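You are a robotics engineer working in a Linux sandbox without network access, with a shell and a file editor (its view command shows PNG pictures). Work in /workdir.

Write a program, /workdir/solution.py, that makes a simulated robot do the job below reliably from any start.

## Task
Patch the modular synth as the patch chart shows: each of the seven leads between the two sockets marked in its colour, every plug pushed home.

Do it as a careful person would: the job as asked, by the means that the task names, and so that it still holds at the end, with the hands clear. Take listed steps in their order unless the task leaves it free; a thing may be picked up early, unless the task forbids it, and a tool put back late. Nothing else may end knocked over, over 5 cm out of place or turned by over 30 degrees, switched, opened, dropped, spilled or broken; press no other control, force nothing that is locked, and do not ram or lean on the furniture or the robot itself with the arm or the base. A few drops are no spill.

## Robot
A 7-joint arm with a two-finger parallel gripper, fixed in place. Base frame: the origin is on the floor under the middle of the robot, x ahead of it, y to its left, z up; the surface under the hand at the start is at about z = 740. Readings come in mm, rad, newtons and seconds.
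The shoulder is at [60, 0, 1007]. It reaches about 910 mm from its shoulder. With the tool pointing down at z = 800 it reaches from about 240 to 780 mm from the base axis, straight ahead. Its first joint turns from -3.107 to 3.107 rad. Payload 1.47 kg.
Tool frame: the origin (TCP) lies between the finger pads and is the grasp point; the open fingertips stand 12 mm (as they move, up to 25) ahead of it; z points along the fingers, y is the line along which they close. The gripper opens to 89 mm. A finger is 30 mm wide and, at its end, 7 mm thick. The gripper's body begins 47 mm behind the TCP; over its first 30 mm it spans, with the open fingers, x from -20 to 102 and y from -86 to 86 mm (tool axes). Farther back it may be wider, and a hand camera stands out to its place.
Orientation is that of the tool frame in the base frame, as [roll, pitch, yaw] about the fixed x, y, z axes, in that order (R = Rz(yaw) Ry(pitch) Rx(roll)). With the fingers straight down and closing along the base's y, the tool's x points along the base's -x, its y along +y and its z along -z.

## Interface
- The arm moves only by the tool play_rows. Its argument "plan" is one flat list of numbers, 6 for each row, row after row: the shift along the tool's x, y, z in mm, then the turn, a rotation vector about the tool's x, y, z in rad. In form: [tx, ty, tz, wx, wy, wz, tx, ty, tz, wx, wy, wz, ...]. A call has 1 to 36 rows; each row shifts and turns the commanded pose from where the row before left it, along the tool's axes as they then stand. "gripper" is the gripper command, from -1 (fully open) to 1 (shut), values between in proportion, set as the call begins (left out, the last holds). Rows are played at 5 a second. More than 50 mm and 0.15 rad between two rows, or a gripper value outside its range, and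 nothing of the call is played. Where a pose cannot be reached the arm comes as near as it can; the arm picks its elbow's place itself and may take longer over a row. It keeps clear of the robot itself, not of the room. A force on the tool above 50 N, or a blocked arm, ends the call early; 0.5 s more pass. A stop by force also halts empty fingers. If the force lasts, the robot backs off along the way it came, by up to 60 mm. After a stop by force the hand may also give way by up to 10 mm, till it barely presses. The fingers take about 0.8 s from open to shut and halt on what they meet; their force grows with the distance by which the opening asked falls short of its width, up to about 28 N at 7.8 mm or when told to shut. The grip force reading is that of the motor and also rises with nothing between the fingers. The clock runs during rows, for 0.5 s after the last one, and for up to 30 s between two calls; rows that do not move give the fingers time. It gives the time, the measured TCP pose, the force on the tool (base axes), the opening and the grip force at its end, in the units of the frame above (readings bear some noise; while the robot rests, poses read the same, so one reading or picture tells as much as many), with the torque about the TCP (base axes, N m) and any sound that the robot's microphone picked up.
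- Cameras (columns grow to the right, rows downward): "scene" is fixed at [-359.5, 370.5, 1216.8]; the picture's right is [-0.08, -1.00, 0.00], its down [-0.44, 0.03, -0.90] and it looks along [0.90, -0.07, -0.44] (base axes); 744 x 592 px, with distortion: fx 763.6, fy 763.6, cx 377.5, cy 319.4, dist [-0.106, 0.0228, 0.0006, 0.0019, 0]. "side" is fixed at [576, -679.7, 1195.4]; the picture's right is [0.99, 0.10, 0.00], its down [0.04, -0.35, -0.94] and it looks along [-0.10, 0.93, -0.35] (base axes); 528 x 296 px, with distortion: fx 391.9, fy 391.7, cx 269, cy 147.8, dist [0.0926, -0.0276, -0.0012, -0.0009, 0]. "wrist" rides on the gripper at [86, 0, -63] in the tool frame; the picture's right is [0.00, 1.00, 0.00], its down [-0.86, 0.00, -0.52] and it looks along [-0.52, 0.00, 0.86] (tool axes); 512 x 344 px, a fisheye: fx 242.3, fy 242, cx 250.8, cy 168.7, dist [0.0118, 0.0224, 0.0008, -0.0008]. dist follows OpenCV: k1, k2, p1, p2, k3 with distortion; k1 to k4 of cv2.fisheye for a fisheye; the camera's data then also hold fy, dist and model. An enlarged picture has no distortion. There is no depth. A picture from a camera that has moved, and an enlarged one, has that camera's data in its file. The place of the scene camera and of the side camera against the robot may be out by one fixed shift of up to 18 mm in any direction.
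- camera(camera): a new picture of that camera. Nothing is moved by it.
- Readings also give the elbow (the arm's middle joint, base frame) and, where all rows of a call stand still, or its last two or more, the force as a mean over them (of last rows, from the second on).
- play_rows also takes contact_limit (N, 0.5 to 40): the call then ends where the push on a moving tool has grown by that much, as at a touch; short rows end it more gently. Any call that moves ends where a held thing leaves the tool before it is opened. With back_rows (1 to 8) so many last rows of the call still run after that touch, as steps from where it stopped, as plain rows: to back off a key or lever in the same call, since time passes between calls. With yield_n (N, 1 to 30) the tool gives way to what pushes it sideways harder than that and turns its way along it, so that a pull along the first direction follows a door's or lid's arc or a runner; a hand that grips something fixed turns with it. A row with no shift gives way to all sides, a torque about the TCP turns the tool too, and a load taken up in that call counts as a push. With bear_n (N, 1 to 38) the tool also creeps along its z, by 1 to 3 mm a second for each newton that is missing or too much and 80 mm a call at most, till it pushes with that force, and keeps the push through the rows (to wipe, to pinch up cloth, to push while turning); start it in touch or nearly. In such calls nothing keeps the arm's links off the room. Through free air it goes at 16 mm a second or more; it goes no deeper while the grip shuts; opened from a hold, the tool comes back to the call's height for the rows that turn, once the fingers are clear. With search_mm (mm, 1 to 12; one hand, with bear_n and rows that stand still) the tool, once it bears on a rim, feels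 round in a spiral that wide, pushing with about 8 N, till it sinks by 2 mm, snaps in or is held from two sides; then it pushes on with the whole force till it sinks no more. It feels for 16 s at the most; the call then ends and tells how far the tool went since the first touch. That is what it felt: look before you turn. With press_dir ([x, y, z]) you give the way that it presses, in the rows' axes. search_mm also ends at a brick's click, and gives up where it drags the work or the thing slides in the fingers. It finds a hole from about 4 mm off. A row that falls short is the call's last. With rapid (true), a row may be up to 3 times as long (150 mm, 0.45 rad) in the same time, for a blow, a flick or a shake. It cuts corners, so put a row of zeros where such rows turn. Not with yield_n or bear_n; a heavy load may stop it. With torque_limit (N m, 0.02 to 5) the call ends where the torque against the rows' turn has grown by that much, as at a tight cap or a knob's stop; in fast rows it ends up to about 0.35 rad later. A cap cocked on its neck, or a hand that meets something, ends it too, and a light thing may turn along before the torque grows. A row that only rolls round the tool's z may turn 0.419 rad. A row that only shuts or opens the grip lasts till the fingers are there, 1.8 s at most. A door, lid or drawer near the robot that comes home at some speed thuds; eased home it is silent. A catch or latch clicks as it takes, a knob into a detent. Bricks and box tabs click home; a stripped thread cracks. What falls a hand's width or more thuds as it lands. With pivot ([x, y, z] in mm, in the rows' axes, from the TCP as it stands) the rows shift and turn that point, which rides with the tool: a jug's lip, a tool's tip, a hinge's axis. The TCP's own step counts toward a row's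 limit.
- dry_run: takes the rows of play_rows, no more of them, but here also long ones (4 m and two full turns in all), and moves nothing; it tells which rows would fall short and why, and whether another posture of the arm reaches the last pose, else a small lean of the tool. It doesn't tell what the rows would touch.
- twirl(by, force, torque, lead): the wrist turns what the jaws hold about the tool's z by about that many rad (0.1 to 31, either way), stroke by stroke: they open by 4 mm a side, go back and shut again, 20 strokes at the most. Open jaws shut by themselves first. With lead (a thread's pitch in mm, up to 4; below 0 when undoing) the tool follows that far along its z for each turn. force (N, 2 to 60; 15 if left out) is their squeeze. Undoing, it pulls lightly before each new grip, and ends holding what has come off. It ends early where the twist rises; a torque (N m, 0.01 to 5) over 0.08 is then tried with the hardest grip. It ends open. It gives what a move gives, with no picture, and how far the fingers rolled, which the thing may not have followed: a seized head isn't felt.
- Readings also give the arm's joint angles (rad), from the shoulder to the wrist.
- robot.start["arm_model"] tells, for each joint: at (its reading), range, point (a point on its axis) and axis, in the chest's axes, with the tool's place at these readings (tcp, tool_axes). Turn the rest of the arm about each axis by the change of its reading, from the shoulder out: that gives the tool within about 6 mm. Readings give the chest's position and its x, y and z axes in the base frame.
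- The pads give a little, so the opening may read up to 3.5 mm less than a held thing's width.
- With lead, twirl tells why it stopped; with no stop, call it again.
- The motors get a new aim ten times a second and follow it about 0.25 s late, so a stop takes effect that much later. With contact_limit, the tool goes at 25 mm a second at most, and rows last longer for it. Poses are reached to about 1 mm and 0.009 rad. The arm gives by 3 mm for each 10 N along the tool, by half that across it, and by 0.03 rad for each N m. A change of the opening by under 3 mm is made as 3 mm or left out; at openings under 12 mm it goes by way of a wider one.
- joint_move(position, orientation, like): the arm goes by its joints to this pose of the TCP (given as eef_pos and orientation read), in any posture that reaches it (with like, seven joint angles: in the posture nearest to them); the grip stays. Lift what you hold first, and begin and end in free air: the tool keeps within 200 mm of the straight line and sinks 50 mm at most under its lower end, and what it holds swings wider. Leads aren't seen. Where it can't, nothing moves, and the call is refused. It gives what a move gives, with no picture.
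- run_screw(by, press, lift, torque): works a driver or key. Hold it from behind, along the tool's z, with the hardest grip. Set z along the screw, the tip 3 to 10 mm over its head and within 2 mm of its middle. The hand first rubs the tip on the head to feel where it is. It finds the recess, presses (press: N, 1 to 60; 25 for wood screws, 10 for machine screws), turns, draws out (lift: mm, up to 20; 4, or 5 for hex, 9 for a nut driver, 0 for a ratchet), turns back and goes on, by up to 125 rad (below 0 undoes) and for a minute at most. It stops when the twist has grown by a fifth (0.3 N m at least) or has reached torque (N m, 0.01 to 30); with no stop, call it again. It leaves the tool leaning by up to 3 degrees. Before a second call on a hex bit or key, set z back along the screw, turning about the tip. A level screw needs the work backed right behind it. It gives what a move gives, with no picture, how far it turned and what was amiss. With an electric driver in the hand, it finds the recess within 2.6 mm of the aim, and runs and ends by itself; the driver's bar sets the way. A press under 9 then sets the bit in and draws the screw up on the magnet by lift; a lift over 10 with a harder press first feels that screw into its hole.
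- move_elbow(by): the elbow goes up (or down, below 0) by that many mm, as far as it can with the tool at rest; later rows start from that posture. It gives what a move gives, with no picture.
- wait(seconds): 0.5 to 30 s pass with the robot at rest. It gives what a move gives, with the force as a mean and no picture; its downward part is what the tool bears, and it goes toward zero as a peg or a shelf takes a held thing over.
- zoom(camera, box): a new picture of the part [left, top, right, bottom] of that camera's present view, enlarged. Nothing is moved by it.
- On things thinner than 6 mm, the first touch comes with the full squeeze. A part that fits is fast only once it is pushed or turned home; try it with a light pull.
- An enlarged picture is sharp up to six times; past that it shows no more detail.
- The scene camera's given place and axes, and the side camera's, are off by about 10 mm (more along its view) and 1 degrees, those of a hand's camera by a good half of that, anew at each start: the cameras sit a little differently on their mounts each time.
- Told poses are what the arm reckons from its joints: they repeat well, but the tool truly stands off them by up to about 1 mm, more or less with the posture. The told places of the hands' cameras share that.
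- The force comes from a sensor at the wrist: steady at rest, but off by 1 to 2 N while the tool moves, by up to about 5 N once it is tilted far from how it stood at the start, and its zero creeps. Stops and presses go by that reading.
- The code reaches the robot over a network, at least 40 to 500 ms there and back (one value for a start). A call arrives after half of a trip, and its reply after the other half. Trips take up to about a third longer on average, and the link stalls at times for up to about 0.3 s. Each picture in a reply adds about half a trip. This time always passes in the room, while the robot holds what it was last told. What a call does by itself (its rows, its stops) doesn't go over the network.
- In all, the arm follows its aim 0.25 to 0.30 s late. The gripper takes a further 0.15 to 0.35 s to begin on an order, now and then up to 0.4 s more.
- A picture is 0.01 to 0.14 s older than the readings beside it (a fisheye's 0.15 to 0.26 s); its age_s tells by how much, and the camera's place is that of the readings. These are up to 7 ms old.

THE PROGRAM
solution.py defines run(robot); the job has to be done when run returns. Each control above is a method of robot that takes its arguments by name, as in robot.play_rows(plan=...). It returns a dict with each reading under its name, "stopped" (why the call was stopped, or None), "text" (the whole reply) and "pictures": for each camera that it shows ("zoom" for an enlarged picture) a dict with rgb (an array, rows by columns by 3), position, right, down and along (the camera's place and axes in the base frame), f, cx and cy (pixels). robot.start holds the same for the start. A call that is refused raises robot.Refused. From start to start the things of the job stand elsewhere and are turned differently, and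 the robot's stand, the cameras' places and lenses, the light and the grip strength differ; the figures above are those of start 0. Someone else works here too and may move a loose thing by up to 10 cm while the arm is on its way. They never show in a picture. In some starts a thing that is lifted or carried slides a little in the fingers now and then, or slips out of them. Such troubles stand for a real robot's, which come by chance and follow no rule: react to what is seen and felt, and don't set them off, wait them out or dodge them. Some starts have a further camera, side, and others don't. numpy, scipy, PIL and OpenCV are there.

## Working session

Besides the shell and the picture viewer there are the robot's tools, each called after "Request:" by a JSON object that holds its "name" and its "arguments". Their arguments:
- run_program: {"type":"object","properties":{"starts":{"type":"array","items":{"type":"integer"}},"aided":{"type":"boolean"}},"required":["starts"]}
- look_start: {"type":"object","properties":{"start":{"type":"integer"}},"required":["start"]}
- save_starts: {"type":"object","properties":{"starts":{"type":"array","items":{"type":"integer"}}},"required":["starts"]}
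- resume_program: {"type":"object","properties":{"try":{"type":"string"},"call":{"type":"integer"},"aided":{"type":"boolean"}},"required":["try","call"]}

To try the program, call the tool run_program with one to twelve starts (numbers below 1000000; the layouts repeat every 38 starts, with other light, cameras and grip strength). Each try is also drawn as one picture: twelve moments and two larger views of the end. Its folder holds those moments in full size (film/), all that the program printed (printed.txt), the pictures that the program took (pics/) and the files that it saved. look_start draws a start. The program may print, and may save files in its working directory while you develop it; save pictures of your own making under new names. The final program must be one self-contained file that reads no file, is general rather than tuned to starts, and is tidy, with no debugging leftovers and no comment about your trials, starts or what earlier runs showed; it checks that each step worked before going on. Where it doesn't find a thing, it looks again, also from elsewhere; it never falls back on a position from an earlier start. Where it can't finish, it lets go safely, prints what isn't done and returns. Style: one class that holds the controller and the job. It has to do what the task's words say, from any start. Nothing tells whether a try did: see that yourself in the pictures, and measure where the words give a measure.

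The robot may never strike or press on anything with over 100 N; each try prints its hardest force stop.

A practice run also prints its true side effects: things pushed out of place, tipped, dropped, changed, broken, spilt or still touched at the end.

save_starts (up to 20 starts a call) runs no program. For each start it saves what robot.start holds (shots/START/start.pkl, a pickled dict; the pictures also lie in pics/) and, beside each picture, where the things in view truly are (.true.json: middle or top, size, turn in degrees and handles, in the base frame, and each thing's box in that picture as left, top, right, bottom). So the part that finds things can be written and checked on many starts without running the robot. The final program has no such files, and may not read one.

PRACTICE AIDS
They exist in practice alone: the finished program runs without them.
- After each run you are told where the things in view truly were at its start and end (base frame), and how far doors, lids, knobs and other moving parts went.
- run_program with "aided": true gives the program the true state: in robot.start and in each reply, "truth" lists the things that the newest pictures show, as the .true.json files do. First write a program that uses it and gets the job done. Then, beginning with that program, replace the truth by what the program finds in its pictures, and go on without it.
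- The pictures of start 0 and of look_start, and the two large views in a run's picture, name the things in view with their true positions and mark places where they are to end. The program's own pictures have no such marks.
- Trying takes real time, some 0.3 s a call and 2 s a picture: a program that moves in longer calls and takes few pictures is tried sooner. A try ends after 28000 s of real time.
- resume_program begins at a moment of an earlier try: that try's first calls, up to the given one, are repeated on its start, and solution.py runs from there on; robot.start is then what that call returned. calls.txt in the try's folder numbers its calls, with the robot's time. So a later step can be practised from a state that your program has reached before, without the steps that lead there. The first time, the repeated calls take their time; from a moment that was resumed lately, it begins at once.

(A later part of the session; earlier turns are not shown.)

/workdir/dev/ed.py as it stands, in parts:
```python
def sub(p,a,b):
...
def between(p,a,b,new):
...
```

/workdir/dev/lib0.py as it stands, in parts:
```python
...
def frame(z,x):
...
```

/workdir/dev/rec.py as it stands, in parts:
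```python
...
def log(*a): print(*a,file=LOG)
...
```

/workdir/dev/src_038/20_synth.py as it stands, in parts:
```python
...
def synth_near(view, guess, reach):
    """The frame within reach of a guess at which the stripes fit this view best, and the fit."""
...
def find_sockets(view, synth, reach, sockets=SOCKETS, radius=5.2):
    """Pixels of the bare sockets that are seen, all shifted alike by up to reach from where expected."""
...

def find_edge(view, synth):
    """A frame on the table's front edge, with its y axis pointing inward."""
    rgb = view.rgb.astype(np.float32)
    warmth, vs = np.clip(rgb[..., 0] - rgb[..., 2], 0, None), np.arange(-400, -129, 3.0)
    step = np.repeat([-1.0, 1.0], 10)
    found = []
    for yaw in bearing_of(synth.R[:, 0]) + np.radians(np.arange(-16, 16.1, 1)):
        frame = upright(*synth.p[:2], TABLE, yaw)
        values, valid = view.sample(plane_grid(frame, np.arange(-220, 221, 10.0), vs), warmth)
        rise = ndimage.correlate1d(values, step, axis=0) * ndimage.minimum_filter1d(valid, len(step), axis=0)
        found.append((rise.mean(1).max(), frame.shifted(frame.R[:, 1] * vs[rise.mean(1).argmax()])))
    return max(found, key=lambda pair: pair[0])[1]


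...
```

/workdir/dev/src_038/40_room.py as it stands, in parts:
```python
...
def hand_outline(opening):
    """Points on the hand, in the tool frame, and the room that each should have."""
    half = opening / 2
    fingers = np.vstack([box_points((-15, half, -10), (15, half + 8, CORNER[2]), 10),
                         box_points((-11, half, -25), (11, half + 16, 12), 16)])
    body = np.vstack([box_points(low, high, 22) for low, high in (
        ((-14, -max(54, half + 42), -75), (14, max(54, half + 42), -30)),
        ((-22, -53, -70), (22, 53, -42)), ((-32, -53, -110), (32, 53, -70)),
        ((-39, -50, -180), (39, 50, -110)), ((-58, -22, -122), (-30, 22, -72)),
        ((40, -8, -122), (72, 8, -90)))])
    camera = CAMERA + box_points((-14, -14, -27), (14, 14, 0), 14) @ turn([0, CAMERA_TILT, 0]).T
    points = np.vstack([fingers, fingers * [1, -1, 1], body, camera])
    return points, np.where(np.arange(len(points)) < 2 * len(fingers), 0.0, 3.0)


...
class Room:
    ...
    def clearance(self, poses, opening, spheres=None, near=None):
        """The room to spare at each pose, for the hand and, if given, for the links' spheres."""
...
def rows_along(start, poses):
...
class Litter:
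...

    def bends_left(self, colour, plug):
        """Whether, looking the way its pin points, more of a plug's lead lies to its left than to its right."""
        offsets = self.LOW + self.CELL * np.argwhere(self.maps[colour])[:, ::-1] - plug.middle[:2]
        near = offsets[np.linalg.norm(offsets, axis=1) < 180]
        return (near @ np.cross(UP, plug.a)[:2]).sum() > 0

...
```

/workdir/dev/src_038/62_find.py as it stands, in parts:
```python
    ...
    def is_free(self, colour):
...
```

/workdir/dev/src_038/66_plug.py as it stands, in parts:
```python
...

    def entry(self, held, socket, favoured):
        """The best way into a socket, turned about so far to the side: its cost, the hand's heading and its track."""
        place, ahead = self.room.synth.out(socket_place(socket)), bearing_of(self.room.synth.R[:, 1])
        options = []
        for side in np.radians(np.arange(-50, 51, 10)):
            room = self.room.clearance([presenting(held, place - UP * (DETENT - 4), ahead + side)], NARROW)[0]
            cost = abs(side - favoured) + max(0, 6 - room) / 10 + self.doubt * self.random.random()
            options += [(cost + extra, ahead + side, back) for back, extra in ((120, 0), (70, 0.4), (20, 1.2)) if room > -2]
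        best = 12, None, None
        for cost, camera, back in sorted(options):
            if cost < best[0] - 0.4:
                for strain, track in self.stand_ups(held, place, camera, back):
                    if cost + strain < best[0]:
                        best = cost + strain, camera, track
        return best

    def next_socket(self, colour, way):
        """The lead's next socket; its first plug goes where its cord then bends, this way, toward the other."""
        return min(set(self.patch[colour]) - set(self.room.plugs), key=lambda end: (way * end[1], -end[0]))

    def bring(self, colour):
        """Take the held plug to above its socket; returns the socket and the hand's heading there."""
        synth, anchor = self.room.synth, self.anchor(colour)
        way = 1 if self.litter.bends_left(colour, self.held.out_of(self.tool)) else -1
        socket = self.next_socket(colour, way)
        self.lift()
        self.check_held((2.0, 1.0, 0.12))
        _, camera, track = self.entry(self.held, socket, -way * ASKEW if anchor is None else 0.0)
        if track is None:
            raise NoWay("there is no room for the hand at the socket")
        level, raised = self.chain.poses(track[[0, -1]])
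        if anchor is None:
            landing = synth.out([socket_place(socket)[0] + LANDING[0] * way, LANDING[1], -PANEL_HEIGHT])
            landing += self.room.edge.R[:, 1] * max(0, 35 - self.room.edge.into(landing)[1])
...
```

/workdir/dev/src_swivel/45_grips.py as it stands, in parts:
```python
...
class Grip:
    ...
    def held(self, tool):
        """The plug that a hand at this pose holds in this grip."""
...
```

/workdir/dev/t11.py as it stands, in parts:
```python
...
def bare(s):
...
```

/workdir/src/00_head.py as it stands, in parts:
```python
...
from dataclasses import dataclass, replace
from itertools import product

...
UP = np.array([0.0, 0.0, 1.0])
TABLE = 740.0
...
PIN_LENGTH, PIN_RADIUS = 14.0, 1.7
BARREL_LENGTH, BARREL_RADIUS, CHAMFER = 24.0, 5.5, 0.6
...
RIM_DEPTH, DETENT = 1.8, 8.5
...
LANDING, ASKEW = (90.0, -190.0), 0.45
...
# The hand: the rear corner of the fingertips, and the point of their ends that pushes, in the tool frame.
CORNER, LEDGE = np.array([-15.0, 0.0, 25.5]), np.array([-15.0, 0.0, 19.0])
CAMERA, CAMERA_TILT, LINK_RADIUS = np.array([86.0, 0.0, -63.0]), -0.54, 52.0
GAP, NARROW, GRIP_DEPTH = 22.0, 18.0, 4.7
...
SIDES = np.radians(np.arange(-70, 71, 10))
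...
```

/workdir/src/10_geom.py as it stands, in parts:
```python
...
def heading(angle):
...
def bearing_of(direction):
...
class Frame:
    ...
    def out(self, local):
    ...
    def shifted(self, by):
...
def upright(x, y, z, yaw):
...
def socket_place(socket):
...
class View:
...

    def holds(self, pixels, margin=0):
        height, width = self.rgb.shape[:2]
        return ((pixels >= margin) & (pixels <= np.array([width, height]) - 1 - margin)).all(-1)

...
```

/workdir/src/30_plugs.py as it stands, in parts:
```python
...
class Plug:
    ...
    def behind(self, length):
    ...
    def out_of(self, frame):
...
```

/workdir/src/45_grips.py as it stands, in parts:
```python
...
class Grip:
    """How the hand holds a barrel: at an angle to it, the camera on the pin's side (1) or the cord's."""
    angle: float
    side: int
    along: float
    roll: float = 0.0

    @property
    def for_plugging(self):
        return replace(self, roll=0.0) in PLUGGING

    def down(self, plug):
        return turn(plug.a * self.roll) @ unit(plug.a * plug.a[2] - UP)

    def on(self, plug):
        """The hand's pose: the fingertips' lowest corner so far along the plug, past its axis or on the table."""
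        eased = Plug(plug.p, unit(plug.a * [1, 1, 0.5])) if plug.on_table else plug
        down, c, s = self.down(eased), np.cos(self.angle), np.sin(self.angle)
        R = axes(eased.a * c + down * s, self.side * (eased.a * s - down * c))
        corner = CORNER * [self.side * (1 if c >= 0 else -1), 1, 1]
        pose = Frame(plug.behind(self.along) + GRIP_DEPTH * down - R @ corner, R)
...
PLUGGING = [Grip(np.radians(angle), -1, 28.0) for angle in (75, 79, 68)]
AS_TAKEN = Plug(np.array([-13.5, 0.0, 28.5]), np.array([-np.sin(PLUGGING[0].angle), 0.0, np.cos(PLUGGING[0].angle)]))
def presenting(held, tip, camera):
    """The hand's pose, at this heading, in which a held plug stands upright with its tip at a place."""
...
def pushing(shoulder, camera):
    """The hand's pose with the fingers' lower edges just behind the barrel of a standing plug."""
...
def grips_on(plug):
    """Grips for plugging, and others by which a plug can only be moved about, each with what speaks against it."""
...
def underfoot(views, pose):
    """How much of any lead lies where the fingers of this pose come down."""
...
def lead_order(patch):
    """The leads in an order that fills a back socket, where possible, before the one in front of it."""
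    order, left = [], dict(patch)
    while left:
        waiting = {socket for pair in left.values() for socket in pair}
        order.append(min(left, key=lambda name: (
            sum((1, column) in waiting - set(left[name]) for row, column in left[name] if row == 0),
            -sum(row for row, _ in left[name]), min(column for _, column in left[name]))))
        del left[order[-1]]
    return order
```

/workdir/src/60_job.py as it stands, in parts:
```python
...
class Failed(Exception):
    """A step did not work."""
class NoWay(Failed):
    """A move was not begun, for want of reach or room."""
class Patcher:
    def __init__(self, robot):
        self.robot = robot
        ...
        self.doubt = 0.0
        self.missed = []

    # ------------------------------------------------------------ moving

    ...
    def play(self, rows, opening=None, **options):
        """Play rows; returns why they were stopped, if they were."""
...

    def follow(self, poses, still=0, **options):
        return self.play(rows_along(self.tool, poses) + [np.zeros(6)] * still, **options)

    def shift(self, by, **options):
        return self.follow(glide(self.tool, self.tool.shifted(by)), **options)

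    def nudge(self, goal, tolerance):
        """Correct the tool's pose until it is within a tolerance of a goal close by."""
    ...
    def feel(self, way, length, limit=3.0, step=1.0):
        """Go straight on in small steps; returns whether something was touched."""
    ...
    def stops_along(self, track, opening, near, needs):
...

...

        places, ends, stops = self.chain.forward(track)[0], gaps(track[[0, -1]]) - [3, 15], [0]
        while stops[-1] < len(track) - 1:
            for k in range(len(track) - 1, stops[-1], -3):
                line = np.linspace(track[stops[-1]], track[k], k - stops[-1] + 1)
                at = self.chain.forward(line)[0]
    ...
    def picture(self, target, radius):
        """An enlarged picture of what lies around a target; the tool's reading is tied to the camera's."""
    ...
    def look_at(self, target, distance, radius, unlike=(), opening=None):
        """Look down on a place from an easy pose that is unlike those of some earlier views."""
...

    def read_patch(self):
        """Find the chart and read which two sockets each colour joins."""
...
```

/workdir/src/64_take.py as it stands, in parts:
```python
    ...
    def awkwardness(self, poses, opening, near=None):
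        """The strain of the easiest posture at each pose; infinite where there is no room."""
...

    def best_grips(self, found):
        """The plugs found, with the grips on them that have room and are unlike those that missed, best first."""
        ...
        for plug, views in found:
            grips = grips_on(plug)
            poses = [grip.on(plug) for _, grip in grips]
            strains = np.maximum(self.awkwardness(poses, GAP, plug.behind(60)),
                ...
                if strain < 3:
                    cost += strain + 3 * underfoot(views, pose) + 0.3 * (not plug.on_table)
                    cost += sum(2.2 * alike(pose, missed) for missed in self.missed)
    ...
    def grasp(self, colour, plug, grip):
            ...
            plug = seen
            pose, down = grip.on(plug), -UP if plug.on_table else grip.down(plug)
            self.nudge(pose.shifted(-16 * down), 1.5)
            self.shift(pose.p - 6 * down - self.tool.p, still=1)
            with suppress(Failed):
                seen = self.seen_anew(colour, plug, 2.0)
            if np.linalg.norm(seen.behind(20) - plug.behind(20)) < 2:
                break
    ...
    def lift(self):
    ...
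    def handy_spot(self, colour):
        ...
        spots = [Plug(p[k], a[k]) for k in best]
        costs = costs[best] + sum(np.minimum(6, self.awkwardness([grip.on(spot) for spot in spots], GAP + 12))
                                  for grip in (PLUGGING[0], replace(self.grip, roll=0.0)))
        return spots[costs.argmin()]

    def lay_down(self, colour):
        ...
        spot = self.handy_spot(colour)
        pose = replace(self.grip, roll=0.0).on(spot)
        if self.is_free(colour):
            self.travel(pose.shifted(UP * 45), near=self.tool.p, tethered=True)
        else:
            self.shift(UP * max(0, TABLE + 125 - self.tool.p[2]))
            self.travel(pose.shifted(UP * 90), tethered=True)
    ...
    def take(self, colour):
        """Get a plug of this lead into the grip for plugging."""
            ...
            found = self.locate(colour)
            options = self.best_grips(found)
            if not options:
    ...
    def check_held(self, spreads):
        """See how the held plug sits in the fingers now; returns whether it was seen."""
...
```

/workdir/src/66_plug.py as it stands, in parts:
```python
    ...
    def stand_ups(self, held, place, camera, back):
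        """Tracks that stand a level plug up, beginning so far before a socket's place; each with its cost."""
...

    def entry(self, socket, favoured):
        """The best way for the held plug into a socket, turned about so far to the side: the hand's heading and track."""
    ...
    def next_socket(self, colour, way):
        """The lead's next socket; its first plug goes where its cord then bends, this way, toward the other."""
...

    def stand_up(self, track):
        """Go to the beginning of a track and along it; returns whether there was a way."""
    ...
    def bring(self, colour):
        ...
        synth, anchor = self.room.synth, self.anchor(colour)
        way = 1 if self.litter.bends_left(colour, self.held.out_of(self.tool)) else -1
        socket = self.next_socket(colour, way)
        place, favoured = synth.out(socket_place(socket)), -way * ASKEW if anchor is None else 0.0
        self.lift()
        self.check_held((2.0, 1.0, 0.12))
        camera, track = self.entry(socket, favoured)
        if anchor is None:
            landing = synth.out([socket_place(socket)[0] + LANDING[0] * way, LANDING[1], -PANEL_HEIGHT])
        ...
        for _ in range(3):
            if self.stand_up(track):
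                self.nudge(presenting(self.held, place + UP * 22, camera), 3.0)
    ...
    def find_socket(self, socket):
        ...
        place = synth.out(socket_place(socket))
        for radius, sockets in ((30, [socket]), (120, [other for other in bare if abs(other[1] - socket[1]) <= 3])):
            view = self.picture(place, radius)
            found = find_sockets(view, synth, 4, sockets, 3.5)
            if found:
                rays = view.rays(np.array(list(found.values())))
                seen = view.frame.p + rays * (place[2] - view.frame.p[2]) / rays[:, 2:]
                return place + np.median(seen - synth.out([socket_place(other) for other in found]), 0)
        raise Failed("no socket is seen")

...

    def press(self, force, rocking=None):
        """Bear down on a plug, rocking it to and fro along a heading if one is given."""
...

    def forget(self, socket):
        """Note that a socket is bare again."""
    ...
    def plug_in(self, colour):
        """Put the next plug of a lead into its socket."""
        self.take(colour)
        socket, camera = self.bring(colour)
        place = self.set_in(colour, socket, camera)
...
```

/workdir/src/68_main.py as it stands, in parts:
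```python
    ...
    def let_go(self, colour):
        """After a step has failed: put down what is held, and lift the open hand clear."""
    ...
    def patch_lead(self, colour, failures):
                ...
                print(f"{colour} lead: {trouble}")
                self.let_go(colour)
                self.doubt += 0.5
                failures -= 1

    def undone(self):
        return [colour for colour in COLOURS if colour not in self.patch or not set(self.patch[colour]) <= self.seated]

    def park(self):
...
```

```bash
cd /workdir && cat dev/rec.py dev/e6.py dev/ck.py dev/mk.py dev/ed.py dev/hi.sh dev/at.sh; ls dev runs | tail -120 | tr '\n' ' '; df -h /workdir | tail -1
```

```text
import pickle, time, sys, os, traceback
np.set_printoptions(precision=2, suppress=True, linewidth=200)
LOG=open('log.txt','a',buffering=1)
def log(*a): print(*a,file=LOG)
class Rec:
    """dev proxy: logs calls"""
    def __init__(s, robot, n=0):
        s._r=robot; s.start=robot.start; s.Refused=robot.Refused; s.n=n; s.t0=time.time(); s.truth=robot.start.get('truth'); s.t=robot.start.get('t',0); s.maxf=0
    def __getattr__(s, name):
        f=getattr(s._r,name)
        def call(**k):
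            s.n+=1
            try: r=f(**k)
            except s.Refused as e: log(f'   [{s.n}] {name} REFUSED',str(e)[:30],np.round(k.get('like',0),1)); s.n-=1; raise
            if r.get('truth') is not None and r.get('pictures'): s.truth=r['truth']
            o={a:(np.round(b,2).tolist() if isinstance(b,(list,float)) else b) for a,b in k.items() if a not in('plan','like','orientation','position','press_dir')}
            if 'eef_pos' in r:
                s.t=r['t']
                log(f"   [{s.n} t={r['t']}] {name} {len(k.get('plan',[]))//6} {o or ''} p={r['eef_pos']} F={r['wrist_force']} w={r['gripper_width']} q={np.round(r['joint angles'],1).tolist()}", r.get('heard',''), (r['stopped'] or '')[:70], r.get('fell short',''))
            else:
                log(f"   [{s.n}] {name} {o}")
                if name=='zoom' and k['camera']=='wrist' and J[0] is not None and DISC:
                    j=J[0]; v=View.of(r['pictures']['zoom']); R=v.frame.R@j.eye.R.T; p=v.frame.p-R@j.eye.p
                    log('   disc base',p-j.tool.p,'cam',v.frame.p-j.tool.out(j.eye.p),'rot(mrad)',1000*turn_between(j.tool.R,R),'z',j.tool.R[:,2],'x',j.tool.R[:,0])
            return r
        return call
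def fmt(x):
    if isinstance(x,Plug): return f'Plug({x.p},{x.a})'
    if isinstance(x,Grip): return f'Grip({np.degrees(x.angle):.0f},{x.side},{x.along:.0f},{np.degrees(x.roll):.0f})'
    if isinstance(x,View): return 'V'
    if isinstance(x,Frame): return f'F({x.p})'
    if isinstance(x,(list,tuple)): return '['+','.join(fmt(y) for y in x[:4])+']'
    if isinstance(x,dict): return str(list(x))
    if isinstance(x,np.ndarray) and x.ndim>1: return f'{x[0].round(1)}..{x[-1].round(1)}' if x.shape[1]==7 else 'M'
    if isinstance(x,(float,np.floating)): return f'{x:.2f}'
    return str(x)
J=[None]; DISC=False
def checkpoint(tag):
    j=J[0]; d={k:v for k,v in j.__dict__.items() if k not in('robot','reply','random')}
    d['sightings']=[(replace(v,rgb=v.rgb[:,:,:0],likes=None),f) for v,f in d['sightings']]
    d['litter']={c:np.packbits(m) for c,m in j.litter.maps.items()}
    def plain(x):
        if hasattr(x,'__dataclass_fields__'): return ('@',type(x).__name__,{k:plain(v) for k,v in x.__dict__.items()})
        if isinstance(x,dict): return {k:plain(v) for k,v in x.items()}
        if isinstance(x,(list,tuple)): return type(x)(plain(y) for y in x)
        return x
    os.makedirs('ck',exist_ok=True); pickle.dump(plain(d),open(f'ck_{j.robot.n}.pkl','wb')); log(f'CK {j.robot.n} {tag}')
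def restore(robot,tr,n):
    def back(x):
        if isinstance(x,tuple) and len(x)==3 and isinstance(x[0],str) and x[0]=='@': return globals()[x[1]](**{k:back(v) for k,v in x[2].items()})
        if isinstance(x,dict): return {k:back(v) for k,v in x.items()}
        if isinstance(x,(list,tuple)): return type(x)(back(y) for y in x)
        return x
    j=Patcher.__new__(Patcher); j.__dict__=back(pickle.load(open(f'/workdir/runs/{tr}/ck_{n}.pkl','rb')))
    L=Litter()
    for c,m in j.litter.items(): L.maps[c]=np.unpackbits(m)[:L.maps[c].size].reshape(L.maps[c].shape).astype(bool)
    j.litter=L; j.robot=Rec(robot,n); j.reply=robot.start
    j.__dict__.setdefault('bias',np.zeros(3)); j.random=np.random.default_rng(1); j.__dict__.setdefault('doubt',0.0)
    J[0]=j; return j
SNAP=set()
def snap(tag,cams=('scene',)):
    j=J[0]
    for cam in cams:
        try:
            v=View.of(J[1]['pictures'][cam]); c=v.project(j.room.synth.out([0,-50,40])); s=v.focal[0]*270/np.linalg.norm(j.room.synth.p-v.frame.p)
            H,W=v.rgb.shape[:2]
            r=j.robot.zoom(camera=cam,box=[int(max(0,c[0]-s)),int(max(0,c[1]-.8*s)),int(min(W,c[0]+s)),int(min(H,c[1]+.8*s))])
            cv2.imwrite(f'd_{j.robot.n:04d}_{tag}.jpg',r['pictures']['zoom']['rgb'][...,::-1])
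        except Exception as e: log('snap failed',e)
def trace(owner,names):
    for name in names:
        def wrap(f,name=name):
            def g(*a,**k):
                args=a[1:] if owner is Patcher else a
                if owner is Patcher: log(f'> {name}',*map(fmt,args))
                try: r=f(*a,**k)
                except Failed as e:
                    log(f'! {name} Failed: {e}')
                    if name in('grasp','set_in','push_home','bring'): scene(name)
                    raise
                j=J[0]
                if r is not None or name in('check_held',): log(f'< {name}',fmt(r),*(['held',fmt(j.held)] if name in('check_held',) else []))
                if name in SNAP: snap(name)
                return r
            return g
        if owner is Patcher: setattr(Patcher,name,wrap(getattr(Patcher,name)))
        else: globals()[name]=wrap(globals()[name])
trace(Patcher,'find_synth read_patch calibrate survey locate plugs_near seen_anew grasp release hoist lay_down close_on handy_spot lay_out tug let_go draw_near take check_held bring find_socket withdraw set_in push_home plug_in entry sight_synth'.split())
trace(None,['fit_plug','fit_rims'])
def near(tag,point,r=70):
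    j=J[0]; v=View.of(J[1]['pictures']['scene']); c=v.project(point); s=max(45,v.focal[0]*r/np.linalg.norm(point-v.frame.p))
    H,W=v.rgb.shape[:2]
    a=j.robot.zoom(camera='scene',box=[int(max(0,c[0]-s)),int(max(0,c[1]-.8*s)),int(min(W,c[0]+s)),int(min(H,c[1]+.8*s))])['pictures']['zoom']['rgb']
    cv2.imwrite(f'n_{j.robot.n:04d}_{tag}.jpg',a[...,::-1])
def scene(tag):
    j=J[0]; p=j.tool.out(CORNER); near('f_'+tag,p,90)
    v=j.picture(p,45); cv2.imwrite(f'n_{j.robot.n:04d}_w_{tag}.jpg',v.rgb[...,::-1])
def here(robot,tr,ck,n,start):
    j=restore(robot,tr,ck); j.robot.n=n; J.append(pickle.load(open(f'/workdir/shots/{start}/start.pkl','rb')))
    j.note(j.robot.wait(seconds=0.5)); return j
_pl=Patcher.patch_lead
def pl(j,colour,n):
    if set(j.patch[colour])<=set(j.room.plugs): return
    _pl(j,colour,n); print(colour,[int(s in j.seated) for s in j.patch[colour]],round(j.robot.t),end='; '); checkpoint(colour)
    if not set(j.patch[colour])<=set(j.room.plugs): raise Failed('gave up')
Patcher.patch_lead=pl
_pr=Patcher.prepare
def pr(j): _pr(j); checkpoint('prepared')
Patcher.prepare=pr
def run(robot):
    j=Patcher(Rec(robot)); J[0]=j; J.append(robot.start)
    SNAP.update('withdraw tug let_go'.split())
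    try: j.work()
    except Exception as e: print(repr(e)); log(traceback.format_exc())
import sys,json,re,numpy as np,cv2,glob,pickle,types,os
sys.path.insert(0,'/workdir/dev')
S=types.ModuleType('S'); sys.modules['S']=S
exec(''.join(open(f).read() for f in sorted(glob.glob('/workdir/src/*.py'))),S.__dict__)
np.set_printoptions(precision=2,suppress=True,linewidth=200)
def job(tr,n):
    def back(x):
        if isinstance(x,tuple) and len(x)==3 and isinstance(x[0],str) and x[0]=='@': return getattr(S,x[1])(**{k:back(v) for k,v in x[2].items()})
        if isinstance(x,dict): return {k:back(v) for k,v in x.items()}
        if isinstance(x,(list,tuple)): return type(x)(back(y) for y in x)
        return x
    j=S.Patcher.__new__(S.Patcher); j.__dict__=back(pickle.load(open(f'/workdir/runs/{tr}/ck_{n}.pkl','rb')))
    L=S.Litter()
    for c,m in j.litter.items(): L.maps[c]=np.unpackbits(m)[:L.maps[c].size].reshape(L.maps[c].shape).astype(bool)
    j.litter=L; return j
def view(j,run,n):
    d=json.load(open(f'/workdir/runs/{run}/pics/{n:03d}_zoom.json')); d['rgb']=cv2.imread(f'/workdir/runs/{run}/pics/{n:03d}_zoom.png')[...,::-1].copy()
    v=S.mounted(S.View.of(d),j.mount); v.likes=S.likenesses(v,j.grey); return v
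import sys,glob
src=''.join(open(f).read() for f in sorted(glob.glob('/workdir/src/*.py')))
for n in sys.argv[1:]: src+='\n\n'+open(f'/workdir/dev/{n}.py').read()
compile(src,'solution.py','exec'); open('/workdir/solution.py','w').write(src); print(len(src.splitlines()),'lines')
def sub(p,a,b):
    p='/workdir/'+p; s=open(p).read(); assert s.count(a)==1,(p,a,s.count(a)); open(p,'w').write(s.replace(a,b))
def between(p,a,b,new):
    p='/workdir/'+p; s=open(p).read(); i=s.index(a); k=s.index(b,i+1) if b else len(s); open(p,'w').write(s[:i]+new+s[k:])
#!/bin/bash
# hi.sh RUN [from-pattern] [n]: high-level log
awk -v pat="${2:-CK .* prepared}" '$0~pat{f=1} f' /workdir/runs/$1/log.txt | awk '
/^   \[[0-9]+ t=/{match($0,/[0-9]+/); n=substr($0,RSTART,RLENGTH); if($0~/thud|click|force on the tool (rose|above|went)|blocked|left the/) print "  ",n,substr($0,length($0)-60); next}
/REFUSED/{if(n!=last) print "   REF",n,substr($0,length($0)-38); last=n; next}
/^(! |CK |> (let_go|tug|lay_down|survey|set_in)|< (draw_near|plugs_near|push_home|handy_spot|fit_rims))/{print n,$0}' | sed -e 's/  */ /g; s/,\[V,V\]//g; s/Plug//g; s/\.\([0-9]\)[0-9]\([] ]\)/.\1\2/g; s/fit_rims.*,\([0-9.]*\)\]$/rims \1/' | cut -c1-150 | awk '/rims/{r=r" "$NF; next} {if(r){print "   rims"r; r=""} print}' | head -${3:-60}
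#!/bin/bash
# at.sh RUN from to : log between call numbers
awk -v a=$2 -v b=$3 '/^   \[[0-9]+/{match($0,/[0-9]+/); n=substr($0,RSTART,RLENGTH)+0} n>=a && n<=b' /workdir/runs/$1/log.txt | grep -v -e "zoom {" -e "^ *File" -e '\^\^' -e '^< fit_' -e '^> check' -e '^< locate' -e '^> draw_near' | sed -e "s/play_rows/r/; s/joint_move 0/jm/; s/'contact_limit'/lim/; s/stopped in row \([0-9]*\).*/STOP\1/; s/  */ /g; s/'gripper'/g/; s/'bear_n'/bear/; s/, 'yield_n': [0-9]*//; s/, / /g; s/ t=[0-9.]*//" | { if [ -z "$Q" ]; then sed -e 's/ q=\[[^]]*\]//'; else cat; fi; } | cut -c1-150
t3.py t4.py t5.py t6.py t7.py t8.py t9.py t_cal.py t_ch.py t_ch0.py t_coarse.py t_col.py t_gr.py t_held.py t_held2.py t_kin.py t_pl.py t_pl2.py t_pl3.py t_pl4.py  runs: 003_start0 004_start0 005_start0 006_start0 007_start0 008_start0 009_start0 010_start0 011_start0 012_start0 012_start1 012_start12 012_start9 013_start1 013_start12 013_start13 013_start16 013_start19 013_start22 013_start23 013_start24 013_start27 013_start5 013_start8 013_start9 014_start0 015_start0 016_start0 017_start0 018_start0 019_start0 020_start0 020_start1 020_start5 020_start8 021_start0 022_start0 022_start1 022_start5 022_start8 023_start0 023_start1 023_start5 023_start8 024_start1 025_start0 025_start1 025_start5 025_start8 026_start0 026_start1 026_start5 026_start8 027_start0 027_start1 027_start5 027_start8 028_start0 028_start8 029_start0 030_start0 030_start1 030_start12 030_start8 031_start0 031_start1 031_start12 031_start14 031_start2 031_start3 031_start5 031_start8 032_start12 033_start8 034_start0 035_start0 036_start2 037_start2 037_start3 037_start5 037_start8 038_start1 038_start12 038_start14 038_start2 038_start4 038_start5 038_start6 038_start8 039_start5 040_start1 040_start10 040_start11 040_start2 040_start5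 040_start6 040_start7 040_start9 /dev/vda        252G  4.3G   77G   6% /
```

```bash
cd /workdir && cp -r src dev/src_040 && cat dev/t27.py dev/t11.py dev/t26.py; dev/at.sh 040_start10 $(grep -n "" runs/040_start10/log.txt | grep "> push_home" | tail -2 | head -1 | cut -d: -f1 | xargs -I{} sh -c "head -{} runs/040_start10/log.txt | grep -o '^   \[[0-9]*' | tail -1 | tr -d ' ['") 9999 | head -50
```

```text
from t11 import *
import time
from multiprocessing import Pool
patch={'purple':[(1,0),(1,5)],'red':[(1,1),(1,2)],'yellow':[(0,1),(1,4)],'green':[(0,4),(1,7)],'blue':[(0,2),(0,5)],'orange':[(0,6),(0,7)],'white':[(0,8),(0,9)]}
def table(s):
    j=bare(s); j.patch=patch; ahead=bearing_of(j.room.synth.R[:,1]); T={}
    for sock in sum(patch.values(),[]):
        place=j.room.synth.out(socket_place(sock))
        T[sock]=[min([extra+c for back,extra in ((120, 0), (70, 0.4), (20, 1.2)) for c,_ in j.stand_ups(AS_TAKEN,place,ahead+side,back)]+[99]) for side in SIDES]
    return T
if __name__=='__main__':
    ss=list(map(int,sys.argv[1:])); t0=time.time()
    with Pool(2) as p: R=p.map(table,ss)
    pickle.dump(dict(zip(ss,R)),open('out/sides.pkl','wb')); print(time.time()-t0)
    for s,T in zip(ss,R):
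        print('start',s,'   '+' '.join(f'{np.degrees(x):4.0f}' for x in SIDES))
        for k in [(1,0),(1,2),(1,5),(0,1),(0,2),(0,5),(0,7),(0,9)]: print('      ',k,' '.join(f'{min(x,99):4.1f}' if x<20 else '   -' for x in T[k]))
from ck import *
from S import *
C=pickle.load(open('/workdir/dev/coarse.pkl','rb'))
def plugs(s):
    T={}
    for f in glob.glob(f'/workdir/shots/{s}/pics/*.true.json'):
        for t in json.load(open(f))['things']: T[(t['name'],tuple(t['centre']))]=t
    out={}
    for c in COLOURS:
        L=[t for (n,_),t in T.items() if n==c+' patch lead']; P=[t for (n,_),t in T.items() if n==c+' patch plug']
        if not L: continue
        for p in P:
            cs=np.array(L[0]['corners']); k=np.linalg.norm(cs-p['centre'],axis=1).argmin(); a=unit((np.array(p['centre'])-cs[k])*[1,1,0])
            out.setdefault(c,[]).append(Plug(np.array(p['centre'])*[1,1,0]+UP*745.5+11*a,a))
    return out
def bare(s):
    d=pickle.load(open(f'/workdir/shots/{s}/start.pkl','rb')); j=Patcher.__new__(Patcher); j.chain=Chain.of(d); syn=Frame(*C[s])
    j.room=Room(syn,chart_frame(syn,0,220,0),j.chain.points[0]); return j
if __name__=='__main__':
  for s in range(28):
    j=bare(s); row=[]
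    for c,ps in plugs(s).items():
        best=[]
        for th in (75,79):
            g=Grip(np.radians(th),-1,28.)
            best.append(min(j.awkwardness([g.on(p),g.before(p)],GAP,p.behind(60)).max() for p in ps))
        if best[0]>0.7: row.append(f'{c} {best[0]:.1f}/{best[1]:.1f} r={np.hypot(*ps[0].p[:2]):.0f} out={-ps[0].a@unit(ps[0].p*[1,1,0]):.1f}')
    print(s,'; '.join(row))
from t11 import *
for s in range(28):
    T={}
    for f in glob.glob(f'/workdir/shots/{s}/pics/*.true.json'):
        for t in json.load(open(f))['things']: T[t['name']]=t
    syn=Frame(*C[s]); row=[]
    for n,t in T.items():
        if n.endswith('lead'):
            cs=np.array(t['corners']); pts=np.vstack([np.linspace(a,b,30) for a,b in zip(cs,cs[1:])]); l=syn.into(pts)
            d=box_distance(l[:,:2],(-188,-43),(188,98))
            if d.min()<12: row.append(f'{n[:-11]} {d.min():.0f} at {l[d.argmin(),:2].round()} top {t["top_z"]}')
    if row: print(s,row)
print([n for n in T if 'patch' not in n])
< check_held True held Plug([-12.86 0.33 27.69],[-0.94 -0.02 0.34])
< set_in [549.81 284.97 792.98]
> push_home [0,9] [549.81 284.97 792.98] 0.79
 [815] r 3 {g: 0.42} p=[534.4 268.5 823.8] F=[0.5 0.4 0.2] w=25.9 
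 [816] r 3 p=[539.5 272.9 845.8] F=[0.8 0.2 0.1] w=25.9 
 [817] r 3 p=[540.7 274.2 845.4] F=[0.7 0.2 0.1] w=25.9 
 [818] r 3 p=[539.9 273.1 846.5] F=[0.6 0.3 0.1] w=25.9 
 [819] r 2 {g: 1.0} p=[539.9 273.0 846.4] F=[0.9 0.2 0.1] w=7.2 
 [820] r 6 {bear: 14} p=[541.4 274.4 845.6] F=[0.6 0.0 13.7] w=7.2 
 [821] r 6 {bear: 22} p=[541.0 274.3 844.4] F=[-2.8 -2.0 21.2] w=7.2 
 [822] r 6 {bear: 30} p=[541.2 274.2 843.6] F=[-4.0 -3.2 29.9] w=7.2 
 [823] r 6 {bear: 38} p=[540.7 273.6 842.3] F=[-3.8 -4.2 37.8] w=7.2 
 [824] r 8 {bear: 38} p=[540.0 273.1 841.3] F=[-5.6 -4.9 38.9] w=7.2 
 [825] r 1 p=[540.2 273.4 841.6] F=[-1.7 -2.1 25.5] w=7.2 
 [826] r 3 {g: 0.42} p=[540.8 273.9 840.3] F=[0.5 -0.4 22.5] w=26.9 
< push_home False
> push_home [0,9] [549.81 284.97 792.98] 0.79
 [827] r 3 {g: 0.51} p=[540.3 275.3 840.5] F=[-0.9 -0.4 23.3] w=22.4 
 [828] r 3 p=[541.4 272.8 842.1] F=[2.1 1.3 15.9] w=22.1 
 [829] r 3 p=[540.1 272.0 842.4] F=[3.3 0.6 10.2] w=21.6 
 [830] r 3 p=[539.0 273.0 842.2] F=[2.9 0.2 5.6] w=21.6 
! push_home Failed: the arm fell short of its pose
! plug_in Failed: the arm fell short of its pose
> let_go white
> release
 [833] r 3 p=[539.1 272.9 842.2] F=[2.9 0.2 5.5] w=21.6 
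 [834] r 2 p=[517.5 252.4 887.4] F=[0.8 0.3 0.2] w=21.6 
CK 835 white
 [836] jm p=[399.6 278.2 1038.8] F=[0.4 0.3 0.1] w=21.6 
 [837] jm p=[329.8 295.7 1129.3] F=[0.2 0.3 0.0] w=21.6 
 [838] r 1 p=[330.1 295.5 1129.2] F=[0.1 0.2 0.2] w=21.6 
```

```bash
cd /workdir && cat > /tmp/p1.py <<'EOF'
from ed import *
# A: safety
sub('src/60_job.py','''    def follow(self, poses, still=0, **options):
        return self.play(rows_along(self.tool, poses) + [np.zeros(6)] * still, **options)
''','''    def follow(self, poses, still=0, **options):
        """Go through poses, and by feel if the hand comes close to something on the way."""
        gaps = self.room.clearance([self.tool] + poses, self.opening, near=self.tool.p)
        if gaps.min() < min(2, gaps[0] - 3):
            options.setdefault("contact_limit", 15)
        return self.play(rows_along(self.tool, poses) + [np.zeros(6)] * still, **options)
''')
sub('src/60_job.py','''gaps(track[[0, -1]]) - [3, 15], [0]
''','''gaps(track[[0, -1]]) - [3, 15], [0]
        if ends[1, 0] < min(needs[0], 0) - 3:
            return None
''')
sub('src/40_room.py','''    points = np.vstack([fingers, fingers * [1, -1, 1], body, camera])
    return points, np.where(np.arange(len(points)) < 2 * len(fingers), 0.0, 3.0)
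''','''    return (np.vstack([fingers, fingers * [1, -1, 1], body, camera]),
            np.repeat([0.0, 3.0, 7.0], [2 * len(fingers), len(body), len(camera)]))
''')
# J: second look
sub('src/64_take.py','''            pose, down = grip.on(plug), -UP if plug.on_table else grip.down(plug)
''','''            pose, down = grip.on(plug), -UP if plug.on_table else grip.down(plug)
            if self.room.clearance([pose], GAP, near=plug.behind(60))[0] < -2:
                raise Failed(f"there is no room at the {colour} plug")
''')
sub('src/64_take.py','''plug.behind(20)) < 2:''','''plug.behind(20)) < 4.5:''')
# B
sub('src/45_grips.py','''    def down(self, plug):''','''    @property
    def steep(self):
        """The like grip with the hand more nearly upright, to lay the plug down with."""
        return replace(self, angle=np.clip(self.angle, *np.radians([60, 120])), roll=0.0)

    def down(self, plug):''')
sub('src/64_take.py','''        costs = costs[best] + sum(np.minimum(6, self.awkwardness([grip.on(spot) for spot in spots], GAP + 12))
                                  for grip in (PLUGGING[0], replace(self.grip, roll=0.0)))
''','''        laying, taking = (self.awkwardness([grip.on(spot) for spot in spots], GAP + 12)
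                          for grip in (self.grip.steep, PLUGGING[0]))
        costs = costs[best] + laying + np.minimum(6, taking)
        if not np.isfinite(costs).any():
            raise NoWay(f"there is no room to lay the {colour} plug down")
''')
sub('src/64_take.py','''        pose = replace(self.grip, roll=0.0).on(spot)
''','''        pose = self.grip.steep.on(spot)
        pose = pose.shifted(UP * max(0, TABLE - self.held.out_of(pose).bottom))
''')
# C
sub('src/00_head.py','np.array([-15.0, 0.0, 19.0])','np.array([-15.0, 0.0, 16.0])')
between('src/66_plug.py','    def press(self','    def forget(','''    def press(self, force, yielding, rocking=None):
        """Bear down on a plug, rocking it to and fro along a heading if one is given."""
        rows = np.zeros((6, 6))
        if rocking is not None:
            rows = np.outer([1, 1, -1, -1, -1, -1, 1, 1], np.r_[1.3 * heading(rocking) @ self.tool.R, 0, 0, 0])
        self.play(rows, bear_n=force, yield_n=yielding, press_dir=(-UP @ self.tool.R).tolist())

    def ease_off(self, rest):
        """Rise until the hand bears on the plug no more than it did at rest."""
        for _ in range(4):
            load = self.force[2] - rest[2]
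            if load < 4:
                break
            self.shift(UP * (1 + 0.2 * load), still=2)

    def take_by_neck(self, place, camera, wide):
        """Close the fingers just behind the barrel of a plug that stands in a socket, at about its detent."""
        for height in PIN_LENGTH - DETENT + np.array([0, 0, 4]):
            self.play([np.zeros(6)] * 3, opening=wide)
            self.nudge(pushing(place + UP * height, camera), 0.8)
            self.play([np.zeros(6)] * 2, opening=0)
            if self.opening < 9:
                break
            self.feel(-UP, 6, 8)

    def push_home(self, socket, place, camera):
        """Take a standing plug behind its barrel and push until it is down; returns whether it is."""
        self.held, self.heard = None, ""
        others = replace(self.room, plugs=set(self.room.plugs) - {socket})
        wide = next((gap for gap in (GAP + 4, GAP) if others.clearance([self.tool], gap)[0] > 3), NARROW)
        self.take_by_neck(place, camera, wide)
        rest, down = self.force, False
        yielding = 2.5 + np.linalg.norm(rest[:2])
        for force, rocking in ((14, None), (22, None), (30, None), (38, None), (38, camera)):
            if self.opening < 2.5:
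                self.forget(socket)
                self.shift(UP * 25)
                raise Failed("the plug did not stay in its socket")
            self.press(force, yielding, rocking)
            down = self.tool.out(LEDGE)[2] < place[2] + BARREL_LENGTH + 2 and 5 < self.opening < 8.5
            if down or "snap" in self.heard:
                self.press(max(force, 22), yielding)
                break
        self.ease_off(rest)
        self.play([np.zeros(6)] * 3, opening=wide)
        return down or "snap" in self.heard

''')
# D
sub('src/66_plug.py','''        for radius, sockets in ((30, [socket]), (120, [other for other in bare if abs(other[1] - socket[1]) <= 3])):
            view = self.picture(place, radius)
            found = find_sockets(view, synth, 4, sockets, 3.5)
            if found:
                rays = view.rays(np.array(list(found.values())))
                seen = view.frame.p + rays * (place[2] - view.frame.p[2]) / rays[:, 2:]
                return place + np.median(seen - synth.out([socket_place(other) for other in found]), 0)
''','''        around = [other for other in bare if abs(other[1] - socket[1]) <= 3]
        for radius, reach, sockets in ((30, 4, [socket]), (120, 7, around)):
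            view = self.picture(place, radius)
            found = find_sockets(view, synth, reach, sockets, 3.5)
            if found:
                seen = view.at_height(list(found.values()), place[2])
                return place + np.median(seen - synth.out([socket_place(other) for other in found]), 0)
''')
sub('src/10_geom.py','''    def holds(self, pixels''','''    def at_height(self, pixels, height):
        """The points at this height that these pixels show."""
        rays = self.rays(pixels)
        return self.frame.p + rays * (height - self.frame.p[2]) / rays[..., 2:]

    def holds(self, pixels''')
sub('src/60_job.py','''    def read_patch(self):''','''    def check_synth(self):
        """Look whether the synth has been shifted, and keep up with it; returns the sockets that are seen bare."""
        synth = self.room.synth
        view = self.look_at(synth.p, 300, 220)
        for guess in (synth, synth_near(view, synth, 110)[0]):
            found = find_sockets(view, guess, 10)
            if len(found) >= 4:
                places = np.array([socket_place(socket) for socket in found])
                seen = view.at_height(list(found.values()), synth.p[2])
                moved, misfit = laid_over(places, seen, guess)
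                if misfit < 0.7:
                    if np.linalg.norm(moved.out(places) - synth.out(places), axis=1).max() > 2:
                        self.room.synth = moved
                    return set(found)
        return set()

    def read_patch(self):''')
sub('src/20_synth.py','''def find_edge(''','''def laid_over(places, seen, guess):
    """The upright frame near a guess that puts places where they were seen, and its misfit."""
    def frame_of(x):
        return upright(*(guess.p + [x[0], x[1], 0]), bearing_of(guess.R[:, 0]) + x[2] / 100)

    x = optimize.least_squares(lambda x: np.r_[(frame_of(x).out(places) - seen).ravel(), 0.1 * x[2]],
                               np.zeros(3), loss="soft_l1", f_scale=0.5).x
    return frame_of(x), np.median(np.linalg.norm(frame_of(x).out(places) - seen, axis=1))


def find_edge(''')
sub('src/68_main.py','''                self.let_go(colour)
                self.doubt += 0.5
                failures -= 1
''','''                self.doubt += 0.5
                failures -= 1
                self.let_go(colour)
                with suppress(Failed):
                    self.check_synth()
''')
# E
between('src/66_plug.py','    def entry(self','    def stand_up(self','''    def entry(self, held, socket, favoured):
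        """The best way for a held plug into a socket, turned about so far to the side: cost, heading and track."""
        place, ahead = self.room.synth.out(socket_place(socket)), bearing_of(self.room.synth.R[:, 1])
        options = []
        for side in SIDES:
            room = self.room.clearance([presenting(held, place - UP * (DETENT - 4), ahead + side)], NARROW)[0]
            cost = (abs(side - favoured) + 3 * max(0, -side * favoured) + max(0, 6 - room) / 10
                    + self.doubt * self.random.random())
            options += [(cost + extra, ahead + side, back) for back, extra in ((120, 0), (70, 0.4), (20, 1.2)) if room > -2]
        best = 12, None, None
        for cost, camera, back in sorted(options):
            if cost < best[0] - 0.4:
                for strain, track in self.stand_ups(held, place, camera, back):
                    if cost + strain < best[0]:
                        best = cost + strain, camera, track
        return best

    def plan_lead(self, colour):
        """Note, for either way that a lead may bend from its first plug, that plug's best socket and the cost.

        The plug goes, if it can, where the cord then bends toward the lead's other socket.
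        """
        standing, options = self.room.plugs, {1: [], -1: []}
        for first, second in permutations(self.patch[colour]):
            self.room.plugs = standing + (first,)
            then = self.entry(AS_TAKEN, second, 0.0)[0]
            self.room.plugs = standing
            for way in options:
                away = way * (second[1] - first[1]) < 0
                options[way].append((self.entry(AS_TAKEN, first, -way * ASKEW)[0] + then + away, first))
        self.firsts = {way: min(choices) for way, choices in options.items()}

''')
sub('src/66_plug.py','''        way = 1 if self.litter.bends_left(colour, self.held.out_of(self.tool)) else -1
        socket = self.next_socket(colour, way)
        place, favoured = synth.out(socket_place(socket)), -way * ASKEW if anchor is None else 0.0
        self.lift()
        self.check_held((2.0, 1.0, 0.12))
        camera, track = self.entry(socket, favoured)
''','''        way = self.litter.bend(colour, self.held.out_of(self.tool))
        if anchor is None:
            socket, favoured = self.firsts[way][1], -way * ASKEW
        else:
            (socket,), favoured = set(self.patch[colour]) - set(self.room.plugs), 0.0
        place = synth.out(socket_place(socket))
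        self.lift()
        self.check_held((2.0, 1.0, 0.12))
        _, camera, track = self.entry(self.held, socket, favoured)
        if track is None:
            raise NoWay("there is no room for the hand at the socket")
''')
sub('src/66_plug.py','''            if self.stand_up(track):''','''            if track is not None and self.stand_up(track):''')
sub('src/66_plug.py','''            camera, track = self.entry(socket, favoured)
        raise''','''            _, camera, track = self.entry(self.held, socket, favoured)
        raise''')
sub('src/66_plug.py','''        self.take(colour)
''','''        if self.is_free(colour):
            self.plan_lead(colour)
        self.take(colour)
''')
sub('src/40_room.py','''    def bends_left(self, colour, plug):
        """Whether, looking the way its pin points, more of a plug's lead lies to its left than to its right."""''','''    def bend(self, colour, plug):
        """1 if, looking the way its pin points, most of a plug's lead lies to its left, else -1."""''')
sub('src/40_room.py','''        return (near @ np.cross(UP, plug.a)[:2]).sum() > 0''','''        return 1 if (near @ np.cross(UP, plug.a)[:2]).sum() > 0 else -1''')
sub('src/00_head.py','from itertools import product','from itertools import permutations, product')
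sub('src/60_job.py','''        self.missed = []
''','''        self.missed = []
        self.firsts = {}
''')
sub('src/64_take.py','''    def best_grips(self, found):''','''    def best_grips(self, colour, found):''')
sub('src/64_take.py','''            grips = grips_on(plug)
''','''            grips, later = grips_on(plug), 0.0
            if self.is_free(colour):
                later = min(3.5, self.firsts[self.litter.bend(colour, plug)][0] - min(self.firsts.values())[0])
''')
sub('src/64_take.py','''cost += strain + 3 * underfoot(views, pose) + 0.3 * (not plug.on_table)''','''cost += strain + later + 3 * underfoot(views, pose) + 0.3 * (not plug.on_table)''')
sub('src/64_take.py','self.best_grips(found)','self.best_grips(colour, found)')
sub('src/45_grips.py','''            -sum(row for row, _ in left[name]), min(column for _, column in left[name]))))''','''            -sum(row for row, _ in left[name]), abs(left[name][0][1] - left[name][1][1]))))''')
sub('dev/rec.py',' entry sight_synth',' entry sight_synth check_synth plan_lead take_by_neck')
EOF
PYTHONPATH=dev python3 /tmp/p1.py && python3 dev/mk.py rec e6 && cat > dev/t29.py <<'EOF'
from t11 import *
import time
from multiprocessing import Pool
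patch={'purple':[(1,0),(1,5)],'red':[(1,1),(1,2)],'yellow':[(0,1),(1,4)],'green':[(0,4),(1,7)],'blue':[(0,2),(0,5)],'orange':[(0,6),(0,7)],'white':[(0,8),(0,9)]}
def f(s):
    j=bare(s); j.patch=patch; j.doubt=0; j.random=np.random.default_rng(0); out=[]; t0=time.time()
    for c in lead_order(patch):
        j.plan_lead(c); out.append(f"{c[:3]} "+' '.join(f"{w:+d}:{v[0]:.1f}{'fb'[v[1][0]]}{v[1][1]}" for w,v in j.firsts.items())); j.room.plugs+=tuple(patch[c])
    return f'{s} ({time.time()-t0:.0f}s) '+' | '.join(out)
if __name__=='__main__':
    with Pool(2) as p: print('\n'.join(p.map(f,list(map(int,sys.argv[1:])))))
EOF
cd dev && OMP_NUM_THREADS=1 python3 t29.py 0 1 2 5 11 12 14 9
```

```text
2097 lines
0 (11s) red +1:1.1b1 -1:1.4b2 | pur +1:0.7b0 -1:1.5b5 | yel +1:1.1f1 -1:1.6b4 | gre +1:1.2f4 -1:1.0b7 | ora +1:0.8f6 -1:0.7f7 | whi +1:1.0f8 -1:0.6f9 | blu +1:1.7f2 -1:1.5f5
1 (5s) red +1:0.4b1 -1:0.5b2 | pur +1:0.4b0 -1:0.6b5 | yel +1:0.4f1 -1:0.8b4 | gre +1:0.4f4 -1:0.6b7 | ora +1:0.4f6 -1:0.6f7 | whi +1:0.8f8 -1:0.6f9 | blu +1:0.8f2 -1:0.8f5
2 (33s) red +1:2.1b1 -1:2.1b2 | pur +1:1.2b0 -1:1.6b5 | yel +1:2.1f1 -1:2.7b4 | gre +1:1.5f4 -1:1.8b7 | ora +1:1.8f6 -1:1.5f7 | whi +1:1.1f8 -1:0.7f9 | blu +1:4.6f2 -1:3.7f5
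5 (36s) red +1:2.4b1 -1:2.4b2 | pur +1:1.4b0 -1:1.7b5 | yel +1:2.3f1 -1:2.8b4 | gre +1:1.6f4 -1:1.7b7 | ora +1:1.9f6 -1:1.5f7 | whi +1:1.2f8 -1:0.7f9 | blu +1:5.3f2 -1:4.3f5
11 (46s) red +1:3.3b1 -1:3.3b2 | pur +1:1.9b0 -1:2.1b5 | yel +1:3.0f1 -1:3.4b4 | gre +1:2.4f4 -1:1.7b7 | ora +1:2.4f6 -1:1.7f7 | whi +1:1.2f8 -1:0.7f9 | blu +1:5.5f2 -1:4.6f5
12 (66s) red +1:3.7b2 -1:3.7b2 | pur +1:2.5b0 -1:2.5b5 | yel +1:4.6f1 -1:5.1b4 | gre +1:3.6f4 -1:2.1b7 | ora +1:3.6f6 -1:2.7f6 | whi +1:2.5f8 -1:1.8f9 | blu +1:10.0f2 -1:8.1f5
14 (59s) red +1:3.2b1 -1:3.2b2 | pur +1:2.3b0 -1:2.3b5 | yel +1:3.2f1 -1:3.8b4 | gre +1:2.9f4 -1:2.0b7 | ora +1:3.6f6 -1:2.7f7 | whi +1:1.8f8 -1:1.3f9 | blu +1:8.2f2 -1:6.8f5
9 (29s) red +1:1.5b1 -1:1.3b2 | pur +1:1.3b0 -1:0.9b5 | yel +1:1.6f1 -1:2.6b4 | gre +1:1.3f4 -1:1.7b7 | ora +1:2.4f6 -1:2.4f7 | whi +1:1.9f8 -1:1.3f9 | blu +1:4.1f2 -1:4.4f5
```

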